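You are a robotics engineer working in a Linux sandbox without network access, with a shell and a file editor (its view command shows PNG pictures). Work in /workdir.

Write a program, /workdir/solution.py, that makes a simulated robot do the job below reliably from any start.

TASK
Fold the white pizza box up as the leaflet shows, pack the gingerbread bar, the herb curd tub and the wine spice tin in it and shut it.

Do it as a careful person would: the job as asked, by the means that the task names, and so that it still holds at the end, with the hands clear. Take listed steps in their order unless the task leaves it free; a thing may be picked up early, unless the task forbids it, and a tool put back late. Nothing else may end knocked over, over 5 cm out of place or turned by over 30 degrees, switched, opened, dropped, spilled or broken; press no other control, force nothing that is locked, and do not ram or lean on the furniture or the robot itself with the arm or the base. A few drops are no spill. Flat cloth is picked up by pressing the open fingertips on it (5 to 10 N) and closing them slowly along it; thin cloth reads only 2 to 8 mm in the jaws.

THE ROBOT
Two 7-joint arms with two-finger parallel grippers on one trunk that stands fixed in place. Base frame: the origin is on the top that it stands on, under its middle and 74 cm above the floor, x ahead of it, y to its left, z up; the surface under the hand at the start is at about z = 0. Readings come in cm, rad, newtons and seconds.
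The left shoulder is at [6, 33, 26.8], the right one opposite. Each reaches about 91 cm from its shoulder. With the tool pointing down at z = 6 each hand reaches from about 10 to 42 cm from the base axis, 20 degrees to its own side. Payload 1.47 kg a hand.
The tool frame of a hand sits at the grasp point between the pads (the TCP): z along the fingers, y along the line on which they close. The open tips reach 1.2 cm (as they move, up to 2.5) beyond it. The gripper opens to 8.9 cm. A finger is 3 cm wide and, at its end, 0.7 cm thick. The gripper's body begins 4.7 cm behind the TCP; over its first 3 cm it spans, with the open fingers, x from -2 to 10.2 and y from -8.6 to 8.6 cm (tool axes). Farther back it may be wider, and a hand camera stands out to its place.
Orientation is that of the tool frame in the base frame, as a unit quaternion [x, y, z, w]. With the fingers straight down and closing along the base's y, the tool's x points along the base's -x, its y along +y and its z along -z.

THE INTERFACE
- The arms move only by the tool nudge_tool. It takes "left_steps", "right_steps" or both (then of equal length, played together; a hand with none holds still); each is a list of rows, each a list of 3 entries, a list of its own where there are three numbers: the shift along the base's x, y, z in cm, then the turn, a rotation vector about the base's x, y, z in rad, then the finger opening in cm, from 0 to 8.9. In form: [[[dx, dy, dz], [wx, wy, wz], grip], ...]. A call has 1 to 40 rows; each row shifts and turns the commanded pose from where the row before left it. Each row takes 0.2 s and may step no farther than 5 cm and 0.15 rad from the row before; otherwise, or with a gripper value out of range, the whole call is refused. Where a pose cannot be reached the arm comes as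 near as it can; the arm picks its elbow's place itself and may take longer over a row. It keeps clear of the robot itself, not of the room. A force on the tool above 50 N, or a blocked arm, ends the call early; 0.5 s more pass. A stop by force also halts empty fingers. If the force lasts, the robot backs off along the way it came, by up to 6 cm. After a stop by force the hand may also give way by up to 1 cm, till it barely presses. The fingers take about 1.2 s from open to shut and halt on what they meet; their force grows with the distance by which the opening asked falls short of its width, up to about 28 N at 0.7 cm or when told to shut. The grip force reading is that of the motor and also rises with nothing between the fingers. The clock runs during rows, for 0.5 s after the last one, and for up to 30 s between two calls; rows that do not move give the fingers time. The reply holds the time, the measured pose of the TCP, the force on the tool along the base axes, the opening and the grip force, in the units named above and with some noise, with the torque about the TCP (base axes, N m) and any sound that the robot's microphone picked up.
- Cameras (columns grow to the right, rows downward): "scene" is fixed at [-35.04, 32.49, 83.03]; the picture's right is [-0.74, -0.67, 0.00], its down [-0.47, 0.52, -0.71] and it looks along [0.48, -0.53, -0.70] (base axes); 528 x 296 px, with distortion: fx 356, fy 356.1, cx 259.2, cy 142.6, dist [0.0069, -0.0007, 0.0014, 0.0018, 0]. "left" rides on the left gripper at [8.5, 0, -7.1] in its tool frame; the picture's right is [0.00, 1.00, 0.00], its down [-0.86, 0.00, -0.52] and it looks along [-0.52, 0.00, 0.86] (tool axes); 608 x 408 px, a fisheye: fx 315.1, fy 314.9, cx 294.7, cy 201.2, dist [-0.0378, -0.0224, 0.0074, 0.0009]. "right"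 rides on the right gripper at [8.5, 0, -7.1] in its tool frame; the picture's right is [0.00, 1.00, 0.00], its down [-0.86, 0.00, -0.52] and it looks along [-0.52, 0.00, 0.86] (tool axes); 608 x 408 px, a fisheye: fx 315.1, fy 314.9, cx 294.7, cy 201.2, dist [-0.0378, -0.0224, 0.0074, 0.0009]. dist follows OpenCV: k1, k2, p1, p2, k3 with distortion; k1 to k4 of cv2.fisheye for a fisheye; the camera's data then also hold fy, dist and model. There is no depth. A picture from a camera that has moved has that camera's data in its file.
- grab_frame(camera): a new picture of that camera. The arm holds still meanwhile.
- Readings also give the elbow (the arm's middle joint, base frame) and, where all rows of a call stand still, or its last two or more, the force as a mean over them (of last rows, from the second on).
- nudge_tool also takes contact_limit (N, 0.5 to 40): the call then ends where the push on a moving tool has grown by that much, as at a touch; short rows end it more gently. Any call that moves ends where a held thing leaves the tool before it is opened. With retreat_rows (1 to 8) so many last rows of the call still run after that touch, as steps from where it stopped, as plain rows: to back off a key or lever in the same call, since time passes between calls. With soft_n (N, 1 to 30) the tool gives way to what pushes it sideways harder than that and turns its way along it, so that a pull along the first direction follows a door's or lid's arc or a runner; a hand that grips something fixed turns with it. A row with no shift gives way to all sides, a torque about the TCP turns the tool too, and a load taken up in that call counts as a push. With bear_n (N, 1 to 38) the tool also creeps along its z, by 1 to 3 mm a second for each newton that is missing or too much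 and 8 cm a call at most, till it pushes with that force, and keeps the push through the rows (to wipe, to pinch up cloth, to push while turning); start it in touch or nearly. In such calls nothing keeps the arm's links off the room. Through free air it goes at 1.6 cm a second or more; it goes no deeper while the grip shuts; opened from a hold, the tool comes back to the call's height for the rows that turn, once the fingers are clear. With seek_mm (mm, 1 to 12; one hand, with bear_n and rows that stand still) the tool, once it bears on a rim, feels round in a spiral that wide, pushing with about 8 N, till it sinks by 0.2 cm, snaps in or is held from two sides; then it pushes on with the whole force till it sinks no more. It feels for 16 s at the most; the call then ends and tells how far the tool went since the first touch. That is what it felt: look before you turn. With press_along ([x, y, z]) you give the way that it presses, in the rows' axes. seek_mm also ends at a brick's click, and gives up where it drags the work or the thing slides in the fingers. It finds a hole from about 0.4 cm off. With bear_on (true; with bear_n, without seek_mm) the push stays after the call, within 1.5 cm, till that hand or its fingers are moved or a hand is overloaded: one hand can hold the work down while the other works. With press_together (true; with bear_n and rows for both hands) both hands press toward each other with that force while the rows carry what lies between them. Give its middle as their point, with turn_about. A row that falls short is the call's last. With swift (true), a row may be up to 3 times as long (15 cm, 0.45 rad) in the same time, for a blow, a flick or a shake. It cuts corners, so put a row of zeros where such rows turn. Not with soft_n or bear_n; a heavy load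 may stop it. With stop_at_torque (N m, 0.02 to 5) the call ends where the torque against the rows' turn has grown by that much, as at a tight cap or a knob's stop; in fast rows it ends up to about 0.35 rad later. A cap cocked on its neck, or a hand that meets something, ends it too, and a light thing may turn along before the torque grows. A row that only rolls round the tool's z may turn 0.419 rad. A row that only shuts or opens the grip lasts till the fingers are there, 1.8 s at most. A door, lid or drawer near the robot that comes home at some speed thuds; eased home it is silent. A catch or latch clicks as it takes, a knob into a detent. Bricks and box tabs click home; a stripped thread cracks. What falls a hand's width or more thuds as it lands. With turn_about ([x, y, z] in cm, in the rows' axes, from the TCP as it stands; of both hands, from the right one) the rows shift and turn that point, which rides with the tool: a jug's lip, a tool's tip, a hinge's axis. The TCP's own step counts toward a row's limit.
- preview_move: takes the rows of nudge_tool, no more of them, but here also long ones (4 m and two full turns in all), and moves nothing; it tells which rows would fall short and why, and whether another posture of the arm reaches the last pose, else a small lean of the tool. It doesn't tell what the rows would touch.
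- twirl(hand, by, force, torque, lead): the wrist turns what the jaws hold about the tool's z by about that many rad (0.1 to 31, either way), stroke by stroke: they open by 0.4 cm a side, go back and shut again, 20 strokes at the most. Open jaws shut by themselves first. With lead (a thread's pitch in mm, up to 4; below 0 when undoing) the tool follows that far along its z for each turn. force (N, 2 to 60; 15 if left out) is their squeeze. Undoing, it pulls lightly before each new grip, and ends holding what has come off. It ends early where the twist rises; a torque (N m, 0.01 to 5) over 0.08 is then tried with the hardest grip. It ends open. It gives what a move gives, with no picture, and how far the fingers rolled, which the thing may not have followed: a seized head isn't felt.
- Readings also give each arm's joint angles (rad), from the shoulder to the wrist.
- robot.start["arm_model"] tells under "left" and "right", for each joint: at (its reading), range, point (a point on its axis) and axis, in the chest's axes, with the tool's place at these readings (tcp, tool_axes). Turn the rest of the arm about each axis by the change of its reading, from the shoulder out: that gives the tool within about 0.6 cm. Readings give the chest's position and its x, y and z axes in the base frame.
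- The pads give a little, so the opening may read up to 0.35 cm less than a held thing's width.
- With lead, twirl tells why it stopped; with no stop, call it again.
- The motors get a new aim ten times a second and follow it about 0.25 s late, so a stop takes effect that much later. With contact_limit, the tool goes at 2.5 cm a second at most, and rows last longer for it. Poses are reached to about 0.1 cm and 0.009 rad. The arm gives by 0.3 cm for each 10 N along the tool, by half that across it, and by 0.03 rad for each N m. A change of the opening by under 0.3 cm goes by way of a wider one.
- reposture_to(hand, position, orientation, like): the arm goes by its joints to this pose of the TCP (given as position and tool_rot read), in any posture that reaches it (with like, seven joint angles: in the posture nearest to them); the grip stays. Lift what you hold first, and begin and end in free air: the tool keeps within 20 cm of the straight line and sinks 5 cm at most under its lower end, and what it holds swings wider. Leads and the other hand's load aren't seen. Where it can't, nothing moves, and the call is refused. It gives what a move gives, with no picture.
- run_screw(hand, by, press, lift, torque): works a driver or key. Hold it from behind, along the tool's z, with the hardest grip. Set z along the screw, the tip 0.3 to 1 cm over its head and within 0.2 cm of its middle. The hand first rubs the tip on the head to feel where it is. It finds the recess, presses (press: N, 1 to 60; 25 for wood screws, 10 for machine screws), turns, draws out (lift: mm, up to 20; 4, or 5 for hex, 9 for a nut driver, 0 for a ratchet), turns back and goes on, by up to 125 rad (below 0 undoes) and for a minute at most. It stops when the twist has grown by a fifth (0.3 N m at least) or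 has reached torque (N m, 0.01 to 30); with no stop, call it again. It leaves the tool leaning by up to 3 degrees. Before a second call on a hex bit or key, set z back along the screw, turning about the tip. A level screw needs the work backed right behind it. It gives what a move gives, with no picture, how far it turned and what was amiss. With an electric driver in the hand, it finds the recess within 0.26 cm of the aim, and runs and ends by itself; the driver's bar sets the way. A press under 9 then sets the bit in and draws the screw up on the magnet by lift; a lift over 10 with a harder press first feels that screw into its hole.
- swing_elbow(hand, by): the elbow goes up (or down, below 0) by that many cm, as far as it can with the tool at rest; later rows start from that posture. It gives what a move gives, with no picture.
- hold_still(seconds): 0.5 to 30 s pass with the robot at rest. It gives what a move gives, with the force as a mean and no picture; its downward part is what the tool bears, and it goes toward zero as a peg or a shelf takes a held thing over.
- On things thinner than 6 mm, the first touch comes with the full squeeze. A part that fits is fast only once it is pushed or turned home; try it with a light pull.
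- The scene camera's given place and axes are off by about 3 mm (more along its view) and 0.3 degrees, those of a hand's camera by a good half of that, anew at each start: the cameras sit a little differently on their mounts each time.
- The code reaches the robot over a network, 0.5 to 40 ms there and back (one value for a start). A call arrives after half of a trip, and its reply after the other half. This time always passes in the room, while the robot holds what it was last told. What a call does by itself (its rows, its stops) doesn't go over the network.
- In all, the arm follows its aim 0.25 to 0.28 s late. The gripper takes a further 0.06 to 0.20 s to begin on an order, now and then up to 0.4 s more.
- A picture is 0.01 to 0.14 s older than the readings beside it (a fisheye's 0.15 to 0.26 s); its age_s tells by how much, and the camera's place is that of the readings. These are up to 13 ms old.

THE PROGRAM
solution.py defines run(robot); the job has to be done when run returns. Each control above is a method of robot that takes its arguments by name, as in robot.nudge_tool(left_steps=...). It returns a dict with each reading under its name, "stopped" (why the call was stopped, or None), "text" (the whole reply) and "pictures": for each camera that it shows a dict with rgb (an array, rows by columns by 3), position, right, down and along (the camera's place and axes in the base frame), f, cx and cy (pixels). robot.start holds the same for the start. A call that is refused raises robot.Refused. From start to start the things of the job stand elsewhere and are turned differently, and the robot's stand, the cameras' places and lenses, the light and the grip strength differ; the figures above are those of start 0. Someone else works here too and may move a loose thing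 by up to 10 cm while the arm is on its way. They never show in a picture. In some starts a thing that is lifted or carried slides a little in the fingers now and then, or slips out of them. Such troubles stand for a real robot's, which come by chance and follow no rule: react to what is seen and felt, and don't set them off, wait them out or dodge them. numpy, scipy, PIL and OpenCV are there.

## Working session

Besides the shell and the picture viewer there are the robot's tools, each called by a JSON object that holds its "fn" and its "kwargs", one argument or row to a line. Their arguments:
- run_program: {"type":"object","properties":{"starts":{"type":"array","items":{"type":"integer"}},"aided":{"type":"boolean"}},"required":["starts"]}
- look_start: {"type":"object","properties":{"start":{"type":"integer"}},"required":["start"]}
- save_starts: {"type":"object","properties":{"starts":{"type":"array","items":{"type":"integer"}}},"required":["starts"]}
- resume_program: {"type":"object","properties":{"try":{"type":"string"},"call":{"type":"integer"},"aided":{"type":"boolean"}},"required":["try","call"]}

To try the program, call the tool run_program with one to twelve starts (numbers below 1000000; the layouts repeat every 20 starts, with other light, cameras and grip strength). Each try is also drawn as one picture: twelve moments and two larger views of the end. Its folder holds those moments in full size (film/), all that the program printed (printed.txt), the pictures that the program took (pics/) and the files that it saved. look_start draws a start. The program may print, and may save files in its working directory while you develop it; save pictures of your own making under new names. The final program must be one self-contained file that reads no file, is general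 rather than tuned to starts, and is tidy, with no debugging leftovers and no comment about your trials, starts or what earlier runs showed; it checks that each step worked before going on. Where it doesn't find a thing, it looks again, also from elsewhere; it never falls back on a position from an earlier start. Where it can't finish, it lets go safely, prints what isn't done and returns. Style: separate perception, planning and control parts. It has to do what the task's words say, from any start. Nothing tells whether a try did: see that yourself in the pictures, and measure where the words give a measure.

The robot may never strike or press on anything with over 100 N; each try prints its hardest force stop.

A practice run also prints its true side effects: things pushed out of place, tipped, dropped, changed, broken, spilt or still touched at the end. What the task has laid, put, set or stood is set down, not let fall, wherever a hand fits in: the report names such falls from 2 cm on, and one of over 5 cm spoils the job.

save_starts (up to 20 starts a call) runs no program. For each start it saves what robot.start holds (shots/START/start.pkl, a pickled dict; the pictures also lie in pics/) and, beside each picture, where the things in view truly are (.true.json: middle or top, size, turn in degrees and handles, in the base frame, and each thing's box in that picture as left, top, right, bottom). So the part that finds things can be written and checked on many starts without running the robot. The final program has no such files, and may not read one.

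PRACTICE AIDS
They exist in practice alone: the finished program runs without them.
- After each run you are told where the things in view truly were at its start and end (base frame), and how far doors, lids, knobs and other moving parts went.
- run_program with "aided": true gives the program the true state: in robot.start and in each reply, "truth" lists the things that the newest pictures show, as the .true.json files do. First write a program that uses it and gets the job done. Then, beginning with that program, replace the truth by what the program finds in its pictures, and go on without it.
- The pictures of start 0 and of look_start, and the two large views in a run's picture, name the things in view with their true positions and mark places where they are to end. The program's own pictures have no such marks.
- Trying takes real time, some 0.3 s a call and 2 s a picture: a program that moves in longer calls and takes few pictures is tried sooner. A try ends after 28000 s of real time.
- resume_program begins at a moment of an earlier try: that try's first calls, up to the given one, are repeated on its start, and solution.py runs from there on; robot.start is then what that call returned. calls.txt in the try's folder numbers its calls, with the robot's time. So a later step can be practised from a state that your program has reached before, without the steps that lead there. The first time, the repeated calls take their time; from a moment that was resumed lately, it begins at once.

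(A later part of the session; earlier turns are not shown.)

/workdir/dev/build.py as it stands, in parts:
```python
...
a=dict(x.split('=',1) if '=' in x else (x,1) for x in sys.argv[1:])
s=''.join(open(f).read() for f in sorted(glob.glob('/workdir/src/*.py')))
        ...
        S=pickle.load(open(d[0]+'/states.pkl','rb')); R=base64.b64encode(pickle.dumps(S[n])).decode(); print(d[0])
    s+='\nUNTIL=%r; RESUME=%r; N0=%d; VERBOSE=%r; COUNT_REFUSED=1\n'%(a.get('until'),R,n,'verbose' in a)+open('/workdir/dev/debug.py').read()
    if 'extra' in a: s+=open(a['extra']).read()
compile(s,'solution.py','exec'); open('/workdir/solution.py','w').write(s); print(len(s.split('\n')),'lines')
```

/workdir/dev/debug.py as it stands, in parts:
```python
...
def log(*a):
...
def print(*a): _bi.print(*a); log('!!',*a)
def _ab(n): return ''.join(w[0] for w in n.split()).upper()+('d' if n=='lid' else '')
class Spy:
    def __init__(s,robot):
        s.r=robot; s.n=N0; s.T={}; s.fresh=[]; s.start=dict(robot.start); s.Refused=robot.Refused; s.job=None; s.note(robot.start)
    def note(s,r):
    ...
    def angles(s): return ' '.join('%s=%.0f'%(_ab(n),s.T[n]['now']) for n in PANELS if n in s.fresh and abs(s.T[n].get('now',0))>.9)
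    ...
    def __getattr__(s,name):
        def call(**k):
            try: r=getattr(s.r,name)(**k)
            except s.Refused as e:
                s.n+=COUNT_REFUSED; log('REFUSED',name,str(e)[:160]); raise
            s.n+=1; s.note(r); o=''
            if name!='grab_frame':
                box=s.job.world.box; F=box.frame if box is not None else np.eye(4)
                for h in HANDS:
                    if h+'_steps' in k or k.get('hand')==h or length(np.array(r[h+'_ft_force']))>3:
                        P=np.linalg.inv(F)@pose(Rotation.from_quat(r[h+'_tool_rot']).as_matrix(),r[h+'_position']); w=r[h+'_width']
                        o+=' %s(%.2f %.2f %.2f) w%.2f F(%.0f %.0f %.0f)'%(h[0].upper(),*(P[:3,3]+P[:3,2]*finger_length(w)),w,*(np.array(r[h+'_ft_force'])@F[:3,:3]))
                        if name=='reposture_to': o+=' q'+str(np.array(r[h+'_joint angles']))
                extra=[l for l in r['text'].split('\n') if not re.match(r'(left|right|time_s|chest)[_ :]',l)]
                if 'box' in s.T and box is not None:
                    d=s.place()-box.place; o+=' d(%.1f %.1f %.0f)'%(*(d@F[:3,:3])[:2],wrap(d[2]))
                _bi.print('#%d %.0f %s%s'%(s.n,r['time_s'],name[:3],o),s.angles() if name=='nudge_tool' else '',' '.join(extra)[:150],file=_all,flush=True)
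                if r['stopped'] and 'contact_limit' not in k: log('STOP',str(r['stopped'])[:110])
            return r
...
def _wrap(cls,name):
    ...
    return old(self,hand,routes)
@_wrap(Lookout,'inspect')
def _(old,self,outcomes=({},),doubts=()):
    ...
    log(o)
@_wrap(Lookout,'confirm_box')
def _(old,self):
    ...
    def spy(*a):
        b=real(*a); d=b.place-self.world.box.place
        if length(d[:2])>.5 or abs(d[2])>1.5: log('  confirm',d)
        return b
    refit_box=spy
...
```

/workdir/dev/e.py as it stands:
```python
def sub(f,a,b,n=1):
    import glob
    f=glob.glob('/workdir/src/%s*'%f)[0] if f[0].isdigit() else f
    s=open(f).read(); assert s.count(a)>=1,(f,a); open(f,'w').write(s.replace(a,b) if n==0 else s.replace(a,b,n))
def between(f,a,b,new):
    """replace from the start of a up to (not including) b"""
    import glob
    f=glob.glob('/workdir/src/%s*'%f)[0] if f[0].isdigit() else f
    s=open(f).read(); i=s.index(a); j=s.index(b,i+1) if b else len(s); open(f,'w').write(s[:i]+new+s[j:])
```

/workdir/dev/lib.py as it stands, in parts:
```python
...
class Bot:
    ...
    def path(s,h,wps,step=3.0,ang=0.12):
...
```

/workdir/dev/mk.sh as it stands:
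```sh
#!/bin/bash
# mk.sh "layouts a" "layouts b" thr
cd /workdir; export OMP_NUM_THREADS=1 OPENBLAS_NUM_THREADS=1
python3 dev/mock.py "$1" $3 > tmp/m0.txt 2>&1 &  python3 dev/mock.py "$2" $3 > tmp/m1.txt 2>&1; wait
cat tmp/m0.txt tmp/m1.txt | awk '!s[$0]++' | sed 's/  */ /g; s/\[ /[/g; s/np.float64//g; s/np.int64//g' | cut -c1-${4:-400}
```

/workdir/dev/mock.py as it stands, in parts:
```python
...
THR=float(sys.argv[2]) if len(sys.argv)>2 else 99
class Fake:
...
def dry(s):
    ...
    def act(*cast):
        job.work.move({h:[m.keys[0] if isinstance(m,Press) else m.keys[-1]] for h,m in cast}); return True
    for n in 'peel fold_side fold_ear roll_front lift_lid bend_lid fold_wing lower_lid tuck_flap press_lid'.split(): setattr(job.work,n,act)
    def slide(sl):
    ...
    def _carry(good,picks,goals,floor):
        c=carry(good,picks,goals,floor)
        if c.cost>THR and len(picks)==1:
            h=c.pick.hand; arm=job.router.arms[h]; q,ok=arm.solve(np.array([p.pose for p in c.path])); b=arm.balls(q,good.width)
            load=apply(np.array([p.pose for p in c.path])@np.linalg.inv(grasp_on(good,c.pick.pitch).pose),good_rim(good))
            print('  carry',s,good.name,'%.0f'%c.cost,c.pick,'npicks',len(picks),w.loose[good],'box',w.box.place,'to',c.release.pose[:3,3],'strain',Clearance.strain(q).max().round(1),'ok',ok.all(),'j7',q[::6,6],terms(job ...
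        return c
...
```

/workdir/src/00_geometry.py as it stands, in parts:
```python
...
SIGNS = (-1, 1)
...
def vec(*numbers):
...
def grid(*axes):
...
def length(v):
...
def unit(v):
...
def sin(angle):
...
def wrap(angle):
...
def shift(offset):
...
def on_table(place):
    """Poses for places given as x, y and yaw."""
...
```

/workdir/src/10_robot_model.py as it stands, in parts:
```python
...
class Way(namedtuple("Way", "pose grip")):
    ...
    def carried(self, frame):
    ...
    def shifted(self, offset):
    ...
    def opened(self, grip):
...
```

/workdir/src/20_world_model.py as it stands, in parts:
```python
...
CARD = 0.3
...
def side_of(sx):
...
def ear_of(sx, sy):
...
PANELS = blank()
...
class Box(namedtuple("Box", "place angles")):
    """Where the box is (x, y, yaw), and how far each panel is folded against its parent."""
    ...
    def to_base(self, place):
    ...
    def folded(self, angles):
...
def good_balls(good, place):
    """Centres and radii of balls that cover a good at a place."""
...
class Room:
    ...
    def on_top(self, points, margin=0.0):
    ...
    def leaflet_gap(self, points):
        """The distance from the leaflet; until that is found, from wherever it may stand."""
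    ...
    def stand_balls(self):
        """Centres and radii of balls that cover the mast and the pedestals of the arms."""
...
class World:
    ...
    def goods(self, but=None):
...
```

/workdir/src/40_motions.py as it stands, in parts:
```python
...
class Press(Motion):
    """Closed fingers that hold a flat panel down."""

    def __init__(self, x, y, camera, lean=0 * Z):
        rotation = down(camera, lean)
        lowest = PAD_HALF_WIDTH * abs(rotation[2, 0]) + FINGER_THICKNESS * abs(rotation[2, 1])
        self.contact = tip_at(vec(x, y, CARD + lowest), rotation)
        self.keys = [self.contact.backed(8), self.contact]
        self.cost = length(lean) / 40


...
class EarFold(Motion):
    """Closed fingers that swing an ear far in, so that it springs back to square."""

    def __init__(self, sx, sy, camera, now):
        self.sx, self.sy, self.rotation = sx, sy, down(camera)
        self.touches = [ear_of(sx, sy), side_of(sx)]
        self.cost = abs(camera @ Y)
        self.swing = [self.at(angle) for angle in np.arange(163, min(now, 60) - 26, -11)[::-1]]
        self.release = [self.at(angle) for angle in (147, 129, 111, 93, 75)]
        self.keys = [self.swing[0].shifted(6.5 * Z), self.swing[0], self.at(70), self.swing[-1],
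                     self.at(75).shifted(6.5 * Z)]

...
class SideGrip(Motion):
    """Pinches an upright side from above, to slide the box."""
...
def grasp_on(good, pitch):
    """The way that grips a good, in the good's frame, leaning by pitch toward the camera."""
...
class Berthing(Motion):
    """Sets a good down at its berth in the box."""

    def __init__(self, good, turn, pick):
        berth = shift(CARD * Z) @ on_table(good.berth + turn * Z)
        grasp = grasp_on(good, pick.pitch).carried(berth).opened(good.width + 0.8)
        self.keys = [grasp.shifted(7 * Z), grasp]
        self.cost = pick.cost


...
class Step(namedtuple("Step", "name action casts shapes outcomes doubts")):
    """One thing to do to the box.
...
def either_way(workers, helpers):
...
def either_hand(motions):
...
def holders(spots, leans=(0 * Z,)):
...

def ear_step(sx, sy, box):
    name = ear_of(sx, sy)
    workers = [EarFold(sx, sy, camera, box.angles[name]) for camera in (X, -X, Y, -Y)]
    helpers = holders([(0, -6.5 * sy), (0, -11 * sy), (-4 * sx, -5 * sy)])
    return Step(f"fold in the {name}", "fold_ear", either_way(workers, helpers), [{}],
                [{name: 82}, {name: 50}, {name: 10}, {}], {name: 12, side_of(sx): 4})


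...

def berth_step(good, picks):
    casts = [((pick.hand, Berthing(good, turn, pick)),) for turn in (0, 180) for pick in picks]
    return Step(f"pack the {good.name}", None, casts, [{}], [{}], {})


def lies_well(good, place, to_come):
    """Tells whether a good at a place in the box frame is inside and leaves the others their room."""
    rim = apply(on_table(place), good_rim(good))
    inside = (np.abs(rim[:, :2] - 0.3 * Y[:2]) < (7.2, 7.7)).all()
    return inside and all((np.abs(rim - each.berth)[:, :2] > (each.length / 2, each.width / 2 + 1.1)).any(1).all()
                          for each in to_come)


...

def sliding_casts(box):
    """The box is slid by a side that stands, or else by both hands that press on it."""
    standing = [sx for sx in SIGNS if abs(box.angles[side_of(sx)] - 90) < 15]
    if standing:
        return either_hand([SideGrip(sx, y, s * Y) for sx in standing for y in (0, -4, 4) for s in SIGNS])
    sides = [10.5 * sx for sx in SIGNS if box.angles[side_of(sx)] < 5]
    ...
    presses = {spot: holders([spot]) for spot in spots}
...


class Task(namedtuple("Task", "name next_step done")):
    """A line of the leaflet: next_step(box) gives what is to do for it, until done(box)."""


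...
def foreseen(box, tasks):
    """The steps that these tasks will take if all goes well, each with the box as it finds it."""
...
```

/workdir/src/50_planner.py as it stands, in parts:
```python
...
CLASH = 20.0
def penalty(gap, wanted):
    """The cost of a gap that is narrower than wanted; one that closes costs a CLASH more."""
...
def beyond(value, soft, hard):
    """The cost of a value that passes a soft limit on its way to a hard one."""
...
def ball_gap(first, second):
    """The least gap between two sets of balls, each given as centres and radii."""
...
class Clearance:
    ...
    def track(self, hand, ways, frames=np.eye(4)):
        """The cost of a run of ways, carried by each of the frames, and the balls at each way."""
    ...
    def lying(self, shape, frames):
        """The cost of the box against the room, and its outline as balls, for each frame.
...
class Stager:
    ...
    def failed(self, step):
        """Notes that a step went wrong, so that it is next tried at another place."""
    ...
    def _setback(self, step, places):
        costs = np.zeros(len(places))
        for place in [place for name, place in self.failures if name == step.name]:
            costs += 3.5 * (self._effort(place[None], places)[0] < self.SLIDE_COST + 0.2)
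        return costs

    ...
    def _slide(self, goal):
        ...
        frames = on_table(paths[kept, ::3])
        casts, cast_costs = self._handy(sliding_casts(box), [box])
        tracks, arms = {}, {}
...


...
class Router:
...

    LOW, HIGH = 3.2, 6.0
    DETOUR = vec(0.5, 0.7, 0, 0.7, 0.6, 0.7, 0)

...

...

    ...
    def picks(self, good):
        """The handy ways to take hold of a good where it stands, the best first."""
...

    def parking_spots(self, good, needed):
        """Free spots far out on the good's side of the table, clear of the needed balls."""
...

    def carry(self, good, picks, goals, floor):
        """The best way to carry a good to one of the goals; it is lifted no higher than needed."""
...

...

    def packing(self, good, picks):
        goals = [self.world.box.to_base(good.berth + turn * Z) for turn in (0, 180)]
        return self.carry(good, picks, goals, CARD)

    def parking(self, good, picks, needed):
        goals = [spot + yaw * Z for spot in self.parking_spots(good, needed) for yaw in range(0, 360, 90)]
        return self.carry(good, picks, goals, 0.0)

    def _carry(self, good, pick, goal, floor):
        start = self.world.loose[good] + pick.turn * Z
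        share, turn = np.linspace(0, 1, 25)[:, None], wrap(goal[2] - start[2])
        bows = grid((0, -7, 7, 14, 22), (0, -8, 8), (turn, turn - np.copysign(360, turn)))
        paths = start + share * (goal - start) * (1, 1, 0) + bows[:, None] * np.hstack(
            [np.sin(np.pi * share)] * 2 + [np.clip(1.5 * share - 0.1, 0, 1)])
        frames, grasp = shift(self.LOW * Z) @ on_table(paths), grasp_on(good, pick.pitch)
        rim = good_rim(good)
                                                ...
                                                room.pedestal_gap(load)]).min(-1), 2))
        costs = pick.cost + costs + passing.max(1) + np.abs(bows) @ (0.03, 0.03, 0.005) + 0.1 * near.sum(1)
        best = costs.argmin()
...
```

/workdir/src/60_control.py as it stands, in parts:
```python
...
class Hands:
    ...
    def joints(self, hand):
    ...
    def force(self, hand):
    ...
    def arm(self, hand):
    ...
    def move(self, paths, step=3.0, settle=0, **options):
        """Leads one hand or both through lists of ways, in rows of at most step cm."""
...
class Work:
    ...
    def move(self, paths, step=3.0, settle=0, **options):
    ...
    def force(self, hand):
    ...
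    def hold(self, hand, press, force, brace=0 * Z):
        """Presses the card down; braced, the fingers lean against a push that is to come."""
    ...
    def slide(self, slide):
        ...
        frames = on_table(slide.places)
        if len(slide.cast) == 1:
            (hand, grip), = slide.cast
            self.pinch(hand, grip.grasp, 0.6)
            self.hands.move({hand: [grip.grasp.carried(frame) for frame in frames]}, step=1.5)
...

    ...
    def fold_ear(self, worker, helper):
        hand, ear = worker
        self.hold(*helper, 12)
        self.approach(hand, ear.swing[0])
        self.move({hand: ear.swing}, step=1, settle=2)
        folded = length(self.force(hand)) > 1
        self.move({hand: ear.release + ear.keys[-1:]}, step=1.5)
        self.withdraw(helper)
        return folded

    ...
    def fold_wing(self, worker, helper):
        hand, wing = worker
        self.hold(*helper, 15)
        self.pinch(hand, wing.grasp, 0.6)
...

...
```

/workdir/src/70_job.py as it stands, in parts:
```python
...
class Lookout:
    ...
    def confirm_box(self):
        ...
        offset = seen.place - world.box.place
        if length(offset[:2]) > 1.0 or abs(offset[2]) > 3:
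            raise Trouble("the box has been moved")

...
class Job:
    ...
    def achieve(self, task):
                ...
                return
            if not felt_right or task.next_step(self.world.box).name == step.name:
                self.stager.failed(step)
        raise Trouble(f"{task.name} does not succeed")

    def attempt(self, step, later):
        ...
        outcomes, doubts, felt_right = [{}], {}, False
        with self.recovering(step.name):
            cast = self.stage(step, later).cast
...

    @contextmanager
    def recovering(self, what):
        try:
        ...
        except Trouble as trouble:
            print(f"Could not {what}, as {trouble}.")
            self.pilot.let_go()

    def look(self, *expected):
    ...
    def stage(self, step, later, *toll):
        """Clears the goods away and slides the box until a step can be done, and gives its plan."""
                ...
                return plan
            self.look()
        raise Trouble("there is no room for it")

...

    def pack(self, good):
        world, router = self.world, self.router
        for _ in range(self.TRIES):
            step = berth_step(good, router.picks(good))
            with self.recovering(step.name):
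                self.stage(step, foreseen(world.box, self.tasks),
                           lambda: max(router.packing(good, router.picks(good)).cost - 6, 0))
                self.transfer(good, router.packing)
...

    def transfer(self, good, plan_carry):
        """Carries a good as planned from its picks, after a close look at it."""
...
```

```bash
cd /workdir; python3 - <<'EOF'
import sys; sys.path.insert(0,'dev')
from e import *
between('40','    def __init__(self, good, turn, pick)','\n\n# =====','''    def __init__(self, good, turn):
        berth = shift(CARD * Z) @ on_table(good.berth + turn * Z)
        grasp = grasp_on(good, 0).carried(berth).opened(good.width + 0.8)
        self.keys = [grasp.shifted(7 * Z), grasp]
''')
between('40','def berth_step','\n\ndef lies_well','''def berth_step(good):
    casts = either_hand([Berthing(good, turn) for turn in (0, 180)])
    return Step(f"pack the {good.name}", None, casts, [{}], [{}], {})
''')
between('40','def ear_step','    return Step(f"fold in','''def ear_step(sx, sy, box):
    name = ear_of(sx, sy)
    workers = [EarFold(sx, sy, camera) for camera in (X, -X, Y, -Y)]
    helpers = holders([(0, -6.5 * sy), (0, -11 * sy), (-4 * sx, -5 * sy), (0, 10 + 12 * (sy > 0))])
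''')
sub('40','def __init__(self, sx, sy, camera, now):','def __init__(self, sx, sy, camera):')
sub('40','np.arange(163, min(now, 60) - 26, -11)[::-1]','range(-68, 164, 11)')
between('40','def sliding_casts','\n\nclass Task','''def sliding_casts(box, turn):
    """The box is slid by a side that stands, or else by pressing on it; one hand can't turn it so."""
    standing = [sx for sx in SIGNS if abs(box.angles[side_of(sx)] - 90) < 15]
    if standing:
        return either_hand([SideGrip(sx, y, s * Y) for sx in standing for y in (0, -4, 4) for s in SIGNS])
    sides = [10.5 * sx for sx in SIGNS if box.angles[side_of(sx)] < 5]
    spots = [*itertools.product((-5, 5), (-16, -11, -4, 4, 11, 20)), *itertools.product(sides, (-11, -5, 0, 6))]
    presses = {spot: holders([spot]) for spot in spots}
    casts = [cast for a, b in itertools.combinations(spots, 2) if 11 <= abs(a[1] - b[1]) <= 24
             for cast in either_way(presses[a], presses[b])]
    if abs(turn) < 8:
        casts += either_hand([Press(x, y, camera, cost=2) for x in (-5, 0, 5) for y in (-4, 4)
                              for camera in (X, -X, Y, -Y)])
    return casts
''')
sub('40','def __init__(self, x, y, camera, lean=0 * Z):','def __init__(self, x, y, camera, lean=0 * Z, cost=0.0):')
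sub('40','self.cost = length(lean) / 40','self.cost = cost + length(lean) / 40')
sub('50','sliding_casts(box), [box]','sliding_casts(box, offset[2]), [box]')
sub('60','''        if len(slide.cast) == 1:
            (hand, grip), = slide.cast
''','''        hand, grip = slide.cast[0]
        if isinstance(grip, SideGrip):
''')
sub('60','''        folded = length(self.force(hand)) > 1
''','')
sub('60','return folded','return True')
sub('60','self.hold(*helper, 12)','self.hold(*helper, 15)')
sub('60','self.move({hand: ear.swing}, step=1, settle=2)','self.move({hand: ear.swing}, step=1.5, settle=1)')
between('50','    def packing(self','    def parking(self','''    def packing(self, good, picks):
        """The carry into the box, or else to a spot beside it from which that is easier."""
        box = self.world.box
        direct = self.carry(good, picks, [box.to_base(good.berth + turn * Z) for turn in (0, 180)], CARD)
        if direct.cost < 9:
            return direct
        spots = np.array([box.to_base(spot) for spot in self.BESIDE])
        costs = self._room_at(good, spots, []) + CLASH * (length((spots - self.world.loose[good])[:, :2]) < 3)
        costs += np.min([self.clearance.track(hand, [grasp_on(good, 0)], on_table(spots + turn * Z))[0]
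                         for hand in HANDS for turn in (0, 180)], 0)
        goals = [spot + turn * Z for spot in spots[costs < min(costs.min() + 2, 9)] for turn in (0, 180)]
        relay = self.carry(good, picks, goals, 0.0) if goals else direct
        return relay if relay.cost + 5 < direct.cost else direct

''')
between('50','    def parking_spots(self','    def carry(self','''    def _room_at(self, good, spots, needed):
        """The cost of standing a good at each spot, clear of the needed balls."""
        room, box = self.world.room, self.world.box
        balls = spots[:, None] * (1, 1, 0) + Z, vec(good.length / 2)
        others = [good_balls(*each) for each in self.world.goods(good)]
        others += [self.clearance.lying(box, box.frame)[1], room.stand_balls(), *needed]
        gaps = np.min([ball_gap(balls, each) for each in others] + [room.leaflet_gap(balls[0][:, 0]) - 8], 0)
        return penalty(gaps / 3, 1.5) + CLASH * ~room.on_top(spots, 8)

    def parking_spots(self, good, needed):
        """Free spots far out on the good's side of the table."""
        place = self.world.loose[good]
        spots = grid(np.arange(14, 55, 4), np.sign(place[1]) * np.arange(24, 62, 4), [0])
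        reach = np.min([length(spots - arm.shoulder * (1, 1, 0)) for arm in self.arms.values()], 0)
        costs = (self._room_at(good, spots, needed) + beyond(reach, 28, 20)
                 + 0.1 * np.maximum(52 - np.abs(spots[:, 1]), 0) + 0.02 * length(spots - place * (1, 1, 0)))
        return spots[np.argsort(costs)[:4]]

''')
sub('50','''    DETOUR = ''','''    BESIDE = np.vstack([grid((-26, -19, 19, 26), (-12, -2, 8), [0]), grid((-9, 0, 9), [-18], [0])])
    DETOUR = ''')
between('50','        bows = grid((0, -7, 7, 14, 22)','        frames, grasp = shift','''        bows = grid((0, -7, 7, -15, 15, -25, 25), (0.6, 1, 1.7), (turn, turn - np.copysign(360, turn)))
        chord = (goal - start) * (1, 1, 0)
        width, timing, turns = bows.T[..., None, None]
        paths = (start + share * chord + width * np.sin(np.pi * share ** timing) * unit(np.cross(Z, chord))
                 + turns * np.clip(1.5 * share ** timing - 0.1, 0, 1) * Z)
''')
sub('50','np.abs(bows) @ (0.03, 0.03, 0.005)','np.abs(bows - Y) @ (0.04, 0.1, 0.005)')
between('70','    def pack(self','            self.look()\n            place','''    def pack(self, good):
        world, router, step = self.world, self.router, berth_step(good)
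        for _ in range(self.TRIES):
            with self.recovering(step.name):
                self.stage(step, foreseen(world.box, self.tasks), lambda: max(min(router.picks(good)).cost - 4, 0))
                self.transfer(good, router.packing)
''')
sub('70','''            print(f"Could not {what}, as {trouble}.")
''','''            print(f"Could not {step.name}, as {trouble}.")
            self.stager.failed(step)
''')
sub('70','def recovering(self, what):','def recovering(self, step):')
sub('70','with self.recovering(step.name):','with self.recovering(step):',0)
sub('70','''            if not felt_right or task.next_step(self.world.box).name == step.name:
                self.stager.failed(step)
''','')
sub('50','costs += 3.5 * (self','costs += 2.5 * (self')
sub('dev/mock.py','if c.cost>THR and len(picks)==1:','if c.cost>THR and len(picks)==1 and c.pick.cost<20:')
# ---- dataset dump + cheating
sub('dev/debug.py',"            s.n+=1; s.note(r); o=''\n","""            s.n+=1; o=''
            if name=='grab_frame': s.grabs+=1; r['pictures'][k['camera']]['grab']=s.grabs
            elif name!='hold_still': s.still=set()
            s.note(r); s.still|=set(s.fresh)
""")
sub('dev/debug.py',"s.job=None;","s.job=None; s.grabs=0; s.still=set();")
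between('dev/debug.py',"@_wrap(Lookout,'inspect')","@_wrap(Lookout,'confirm_box')",'''_data=[]
@_wrap(Lookout,'views')
def _(old,self,pictures):
    pictures=list(pictures); SPY.shot=dict(cams=[{k:v for k,v in p.items() if k!='rgb'} for p in pictures],joints={h:(self.hands.joints(h),self.hands.width(h)) for h in HANDS})
    return old(self,pictures)
def _dump(kind,w,was,**k):
    if 'box' in SPY.T:
        _data.append(dict(kind=kind,n=SPY.n,**SPY.shot,box=tuple(was),loose={g.name:p for g,p in w.loose.items()},packed={g.name:p for g,p in w.packed.items()},table=w.room.table,leaflet=w.room.leaflet,
            truth=(SPY.place(),{n:SPY.T[n]['now'] for n in PANELS if n in SPY.T and 'now' in SPY.T[n]}),fresh=set(SPY.still),**k))
        _pk.dump(_data,open('data.pkl','wb'))
@_wrap(Lookout,'inspect')
def _(old,self,outcomes=({},),doubts=(),*a):
    was=self.world.box
    try: old(self,outcomes,doubts,*a)
    except Trouble as t:
        if not CHEAT or 'look as' not in str(t): _dump('failed',self.world,was,outcomes=outcomes,doubts=doubts); raise
        log('  NO FIT'); self.world.box=Box(SPY.place(),was.folded(outcomes[0]).angles)
    _dump('inspect',self.world,was,outcomes=outcomes,doubts=doubts)
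    b=self.world.box; o='  saw %s'%b.place
    if length((b.place-was.place)[:2])>.7 or abs(b.place[2]-was.place[2])>1.5: o+=' moved %s'%(b.place-was.place)
    d=0*Z
    if 'box' in SPY.T:
        d=b.place-SPY.place(); d[2]=wrap(d[2])
        if length(d[:2])>.35 or abs(d[2])>1: o+=' err %s'%d
    for n in PANELS:
        t=SPY.T.get(n,{}).get('now')
        if n in doubts or (t is not None and n in SPY.still and abs(t-b.angles[n])>10): o+=' %s=%.0f'%(_ab(n),b.angles[n])+('' if t is None else '(%.0f%s)'%(t,'' if n in SPY.still else '?'))
    log(o)
    if CHEAT: self.world.box=Box(b.place-d*(length(d[:2])>.6 or abs(d[2])>2),{**b.angles,**{n:SPY.T[n]['now'] for n in PANELS if n in SPY.still and 'now' in SPY.T[n]}})
''')
sub('dev/debug.py',"        b=real(*a); d=b.place","        b=real(*a); _dump('confirm',self.world,self.world.box); d=b.place")
sub('dev/debug.py',"log('  confirm',d)\n        return b","log('  confirm',d)\n        return Box(SPY.place(),b.angles) if CHEAT else b")
sub('dev/debug.py',"    offset","    offset") if 0 else None
sub('dev/build.py',"COUNT_REFUSED=1\\n'%(a.get('until'),R,n,'verbose' in a)","COUNT_REFUSED=1; CHEAT=%r\\n'%(a.get('until'),R,n,'verbose' in a,'cheat' in a)")
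sub('70','abs(offset[2]) > 3','abs(wrap(offset[2])) > 3')
EOF
dev/mk.sh "(0,4,10,16)" "(9,15,19,2)" 15
```

```text
0 81s v2 >18,-8,195(1) peelR1 sideR0 >24,-4,180(0) peelL1 sideR5 earL1 earL1 >22,-4,180(0) earR1 hR:34,28(1) >24,0,180(0) earR2 peelL3 rontL3 lidR0 lidR1 lidR0 >22,4,255(0) wingL0 wingR0 pkR0 gR:26,2(6) pkR2 hL:18,1(2) pkR1 wR:20,7(8) lidL1 flapL1 lidL0
Could not pack the gingerbread bar, as there is no room to carry the gingerbread bar.
4 84s v0 >28,0,165(1) peelL1 sideL0 peelR1 sideR0 earL0 earL2 >30,16,165(0) earL0 earR0 peelL0 rontL2 lidR1 lidR1 lidR1 wingR1 >32,20,195(0) wingR1 pkR0 pkR0 >34,20,180(0) pkR0 pkR0 >32,12,180(0) pkR0 pkR0 FAIL the gingerbread bar does not get into the box
10 73s v0 peelR3 sideL1 >26,0,150(0) peelR3 sideR2 wL:50,40(1) >34,20,135(0) earL0 earL2 earR0 earR0 peelL0 rontL2 >26,8,165(0) lidR2 >34,28,150(0) lidR5 lidR1 wingR1 >34,20,195(0) wingR1 pkR0 pkR0 >32,20,180(0) pkR0 pkR0 >32,20,270(0) pkR0 pkR0 FAIL the gingerbread bar does not get into the box
 fold in the right back ear [26. 24. 165.] lying [0.0]
 right EarFold tip[12.3 8.6 1.2] cam[1. 0. 0.] own 0.0 box 5.8(k2 b5) c [14. 10.4 2.8 1.3 4.5] leaf 15.4 mast 2.2 ped 2.5 tab 4.9 j5 [0. 0. 0. 0. 0.] j6 [0.8 0.7 0.6 0.7 0.8] j7 [-1.4 -1.4 -1.6 -1.6 -1.6] 
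 left Press tip[-4. -5. 0.3] cam[0. 1. 0.] own 0.0 box 0.5(k1 b6) c [0.4 1.8] leaf 6.5 mast 18.4 ped 5.8 tab 4.0 j5 [-0. -0.] j6 [0.8 0.4] j7 [-1.6 -1.6] 
 hands 1.1 arms -0.6 ((1), (20)) ((1), (30))
Could not fold in the right back ear, as there is no room for it.
16 63s v2 gL:30,-28(1) >16,4,165(4) peelR7 >16,8,165(2) sideR6 hL:50,52(1) wL:30,56(1) >32,28,120(2) peelL8 sideL4 >30,28,150(1) earL1 >30,28,135(0) earL3 earR0 >26,24,165(0) earR57 >26,24,165(0) earR57 >26,24,165(0) earR57 >26,24,165(0) earR57 >26,24,165(0) earR57 >26,24,165(0) earR57 >26,24,165(0) earR57 >26,24,165(0) earR57 >26,24,165(0) earR57 >26,24,165(0) earR57 >26,24,165(0) earR57 >26,24,1
 carry 9 gingerbread bar 164 Pick(cost=(2.078925179830821), hand='right', turn=(0), pitch=24) npicks 1 [3. -48.8 220. ] box [18. 16. 255.] to [22.8 15.7 3.4] strain 0.9 ok True j7 [0.3 0. -0.2 -0.2 -0.1] leaf -1.5(8, 18) wall 10.0(1, 20) mast 9.2(24, 28) ped 5.5(1, 21) box -1.9 other 145.8 wrist 18.2 load 0.1 goods [17.4, 16.9]
 carry 9 gingerbread bar 22 Pick(cost=(2.078925179830821), hand='right', turn=(0), pitch=24) npicks 1 [3. -48.8 220. ] box [18. 16. 255.] to [19.2 -10.3 3.1] strain 1.8 ok True j7 [0.3 -0.1 -0.5 -0.3 -0.1] leaf 0.7(10, 18) wall 7.8(2, 20) mast 8.5(24, 8) ped 5.1(14, 23) box 3.4 other 145.8 wrist 16.6 load 11.7 goods [19.4, 36.1]
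 carry 9 herb curd tub 31 Pick(cost=(4.622018022576982), hand='left', turn=(345), pitch=0) npicks 1 [0.4 10. 58. ] box [18. 16. 255.] to [14.9 13.4 3.3] strain 23.6 ok True j7 [2.6 2.6 2.6 2.6 2.5] leaf 16.5(24, 9) wall 40.8(24, 9) mast 1.9(0, 5) ped 2.2(17, 23) box 1.5 other 177.7 wrist 13.5 load 0.8 goods [27.5]
9 66s v2 >16,-8,165(1) peelR2 sideR3 peelR7 wL:42,36(1) >24,12,165(1) sideR1 earL2 >20,-4,165(0) earL3 earR4 >24,12,150(1) earR1 peelL0 rontL2 >20,4,180(4) lidR2 lidR3 lidR1 >18,16,255(0) wingL0 wingR4 pkR0 gR:18,-11(22) pkR0 gR:22,14(2) pkR1 hL:18,-11(9) pkR1 hR:14,13(2) pkR1 wR:16,19(4) lidL2 flapL3 lidR0
15 68s v1 >12,-12,165(1) peelL2 sideL4 hR:42,28(1) wL:50,24(1) >22,4,165(0) peelR0 >24,8,150(0) sideR0 earL0 >20,-4,165(1) earL3 >26,4,135(1) earR1 earR1 peelL0 rontL2 >20,4,180(4) lidR2 lidR3 lidR1 >18,8,255(0) wingL0 wingR1 pkR0 gR:22,6(6) pkR1 hR:14,5(3) pkR1 wL:16,11(3) >34,24,255(0) lidL1 flapR0 lidL0
19 76s v1 >18,-8,165(1) peelR1 sideL1 hL:50,32(1) >30,12,150(0) peelR1 sideR0 earL0 >22,-4,165(1) earL2 earR3 >28,12,165(0) earR0 peelL0 rontL2 lidR2 lidR2 lidR1 >30,20,285(0) wingL0 wingL0 pkR0 gR:34,21(3) >32,20,270(0) pkR1 hL:29,16(5) pkR1 wR:29,23(2) lidL1 flapR0 lidR0
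 carry 2 gingerbread bar 33 Pick(cost=(1.3182903047520762), hand='right', turn=(0), pitch=24) npicks 1 [11.6 -58.3 233. ] box [20. 8. 255.] to [24.8 7.7 3.4] strain 0.1 ok True j7 [0.4 -0.1 -0.3 -0.2 -0.1] leaf 1.7(9, 18) wall 10.2(0, 20) mast 10.9(24, 25) ped 8.3(9, 24) box -0.3 other 149.9 wrist 20.6 load 0.4 goods [16.4, 17.2]
2 80s v4 >18,-12,150(0) peelR3 sideR2 wR:46,24(1) >26,16,165(1) peelR0 sideR0 earL0 >24,-4,165(0) earL2 earR3 >28,12,165(0) earR0 peelL0 rontL2 lidR2 lidR2 lidR1 >20,8,255(0) wingL0 wingR0 pkR0 gR:20,-19(4) pkR0 gL:24,6(3) >26,12,180(0) pkR1 hR:22,14(3) pkR1 wL:29,14(2) lidL1 flapL1 lidL0
```

```bash
cd /workdir; ls; wc src/*; ls dev
```

```text
dev
pics
runs
shots
solution.py
src
start0
tmp
   130    510   3842 src/00_geometry.py
   130    822   6019 src/10_robot_model.py
   252   1284  10240 src/20_world_model.py
   262   1667  13071 src/30_perception.py
   498   3083  22879 src/40_motions.py
   441   2959  24624 src/50_planner.py
   473   2097  21682 src/60_control.py
   230    988  10003 src/70_job.py
  2416  13410 112360 total
base0.py
build.py
debug.py
e.py
l.sh
layouts.py
lib.py
m.sh
mk.sh
mock.py
mont.py
ov.py
per1.py
pic.py
plan1.py
prim.py
rd.py
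viz.py
```

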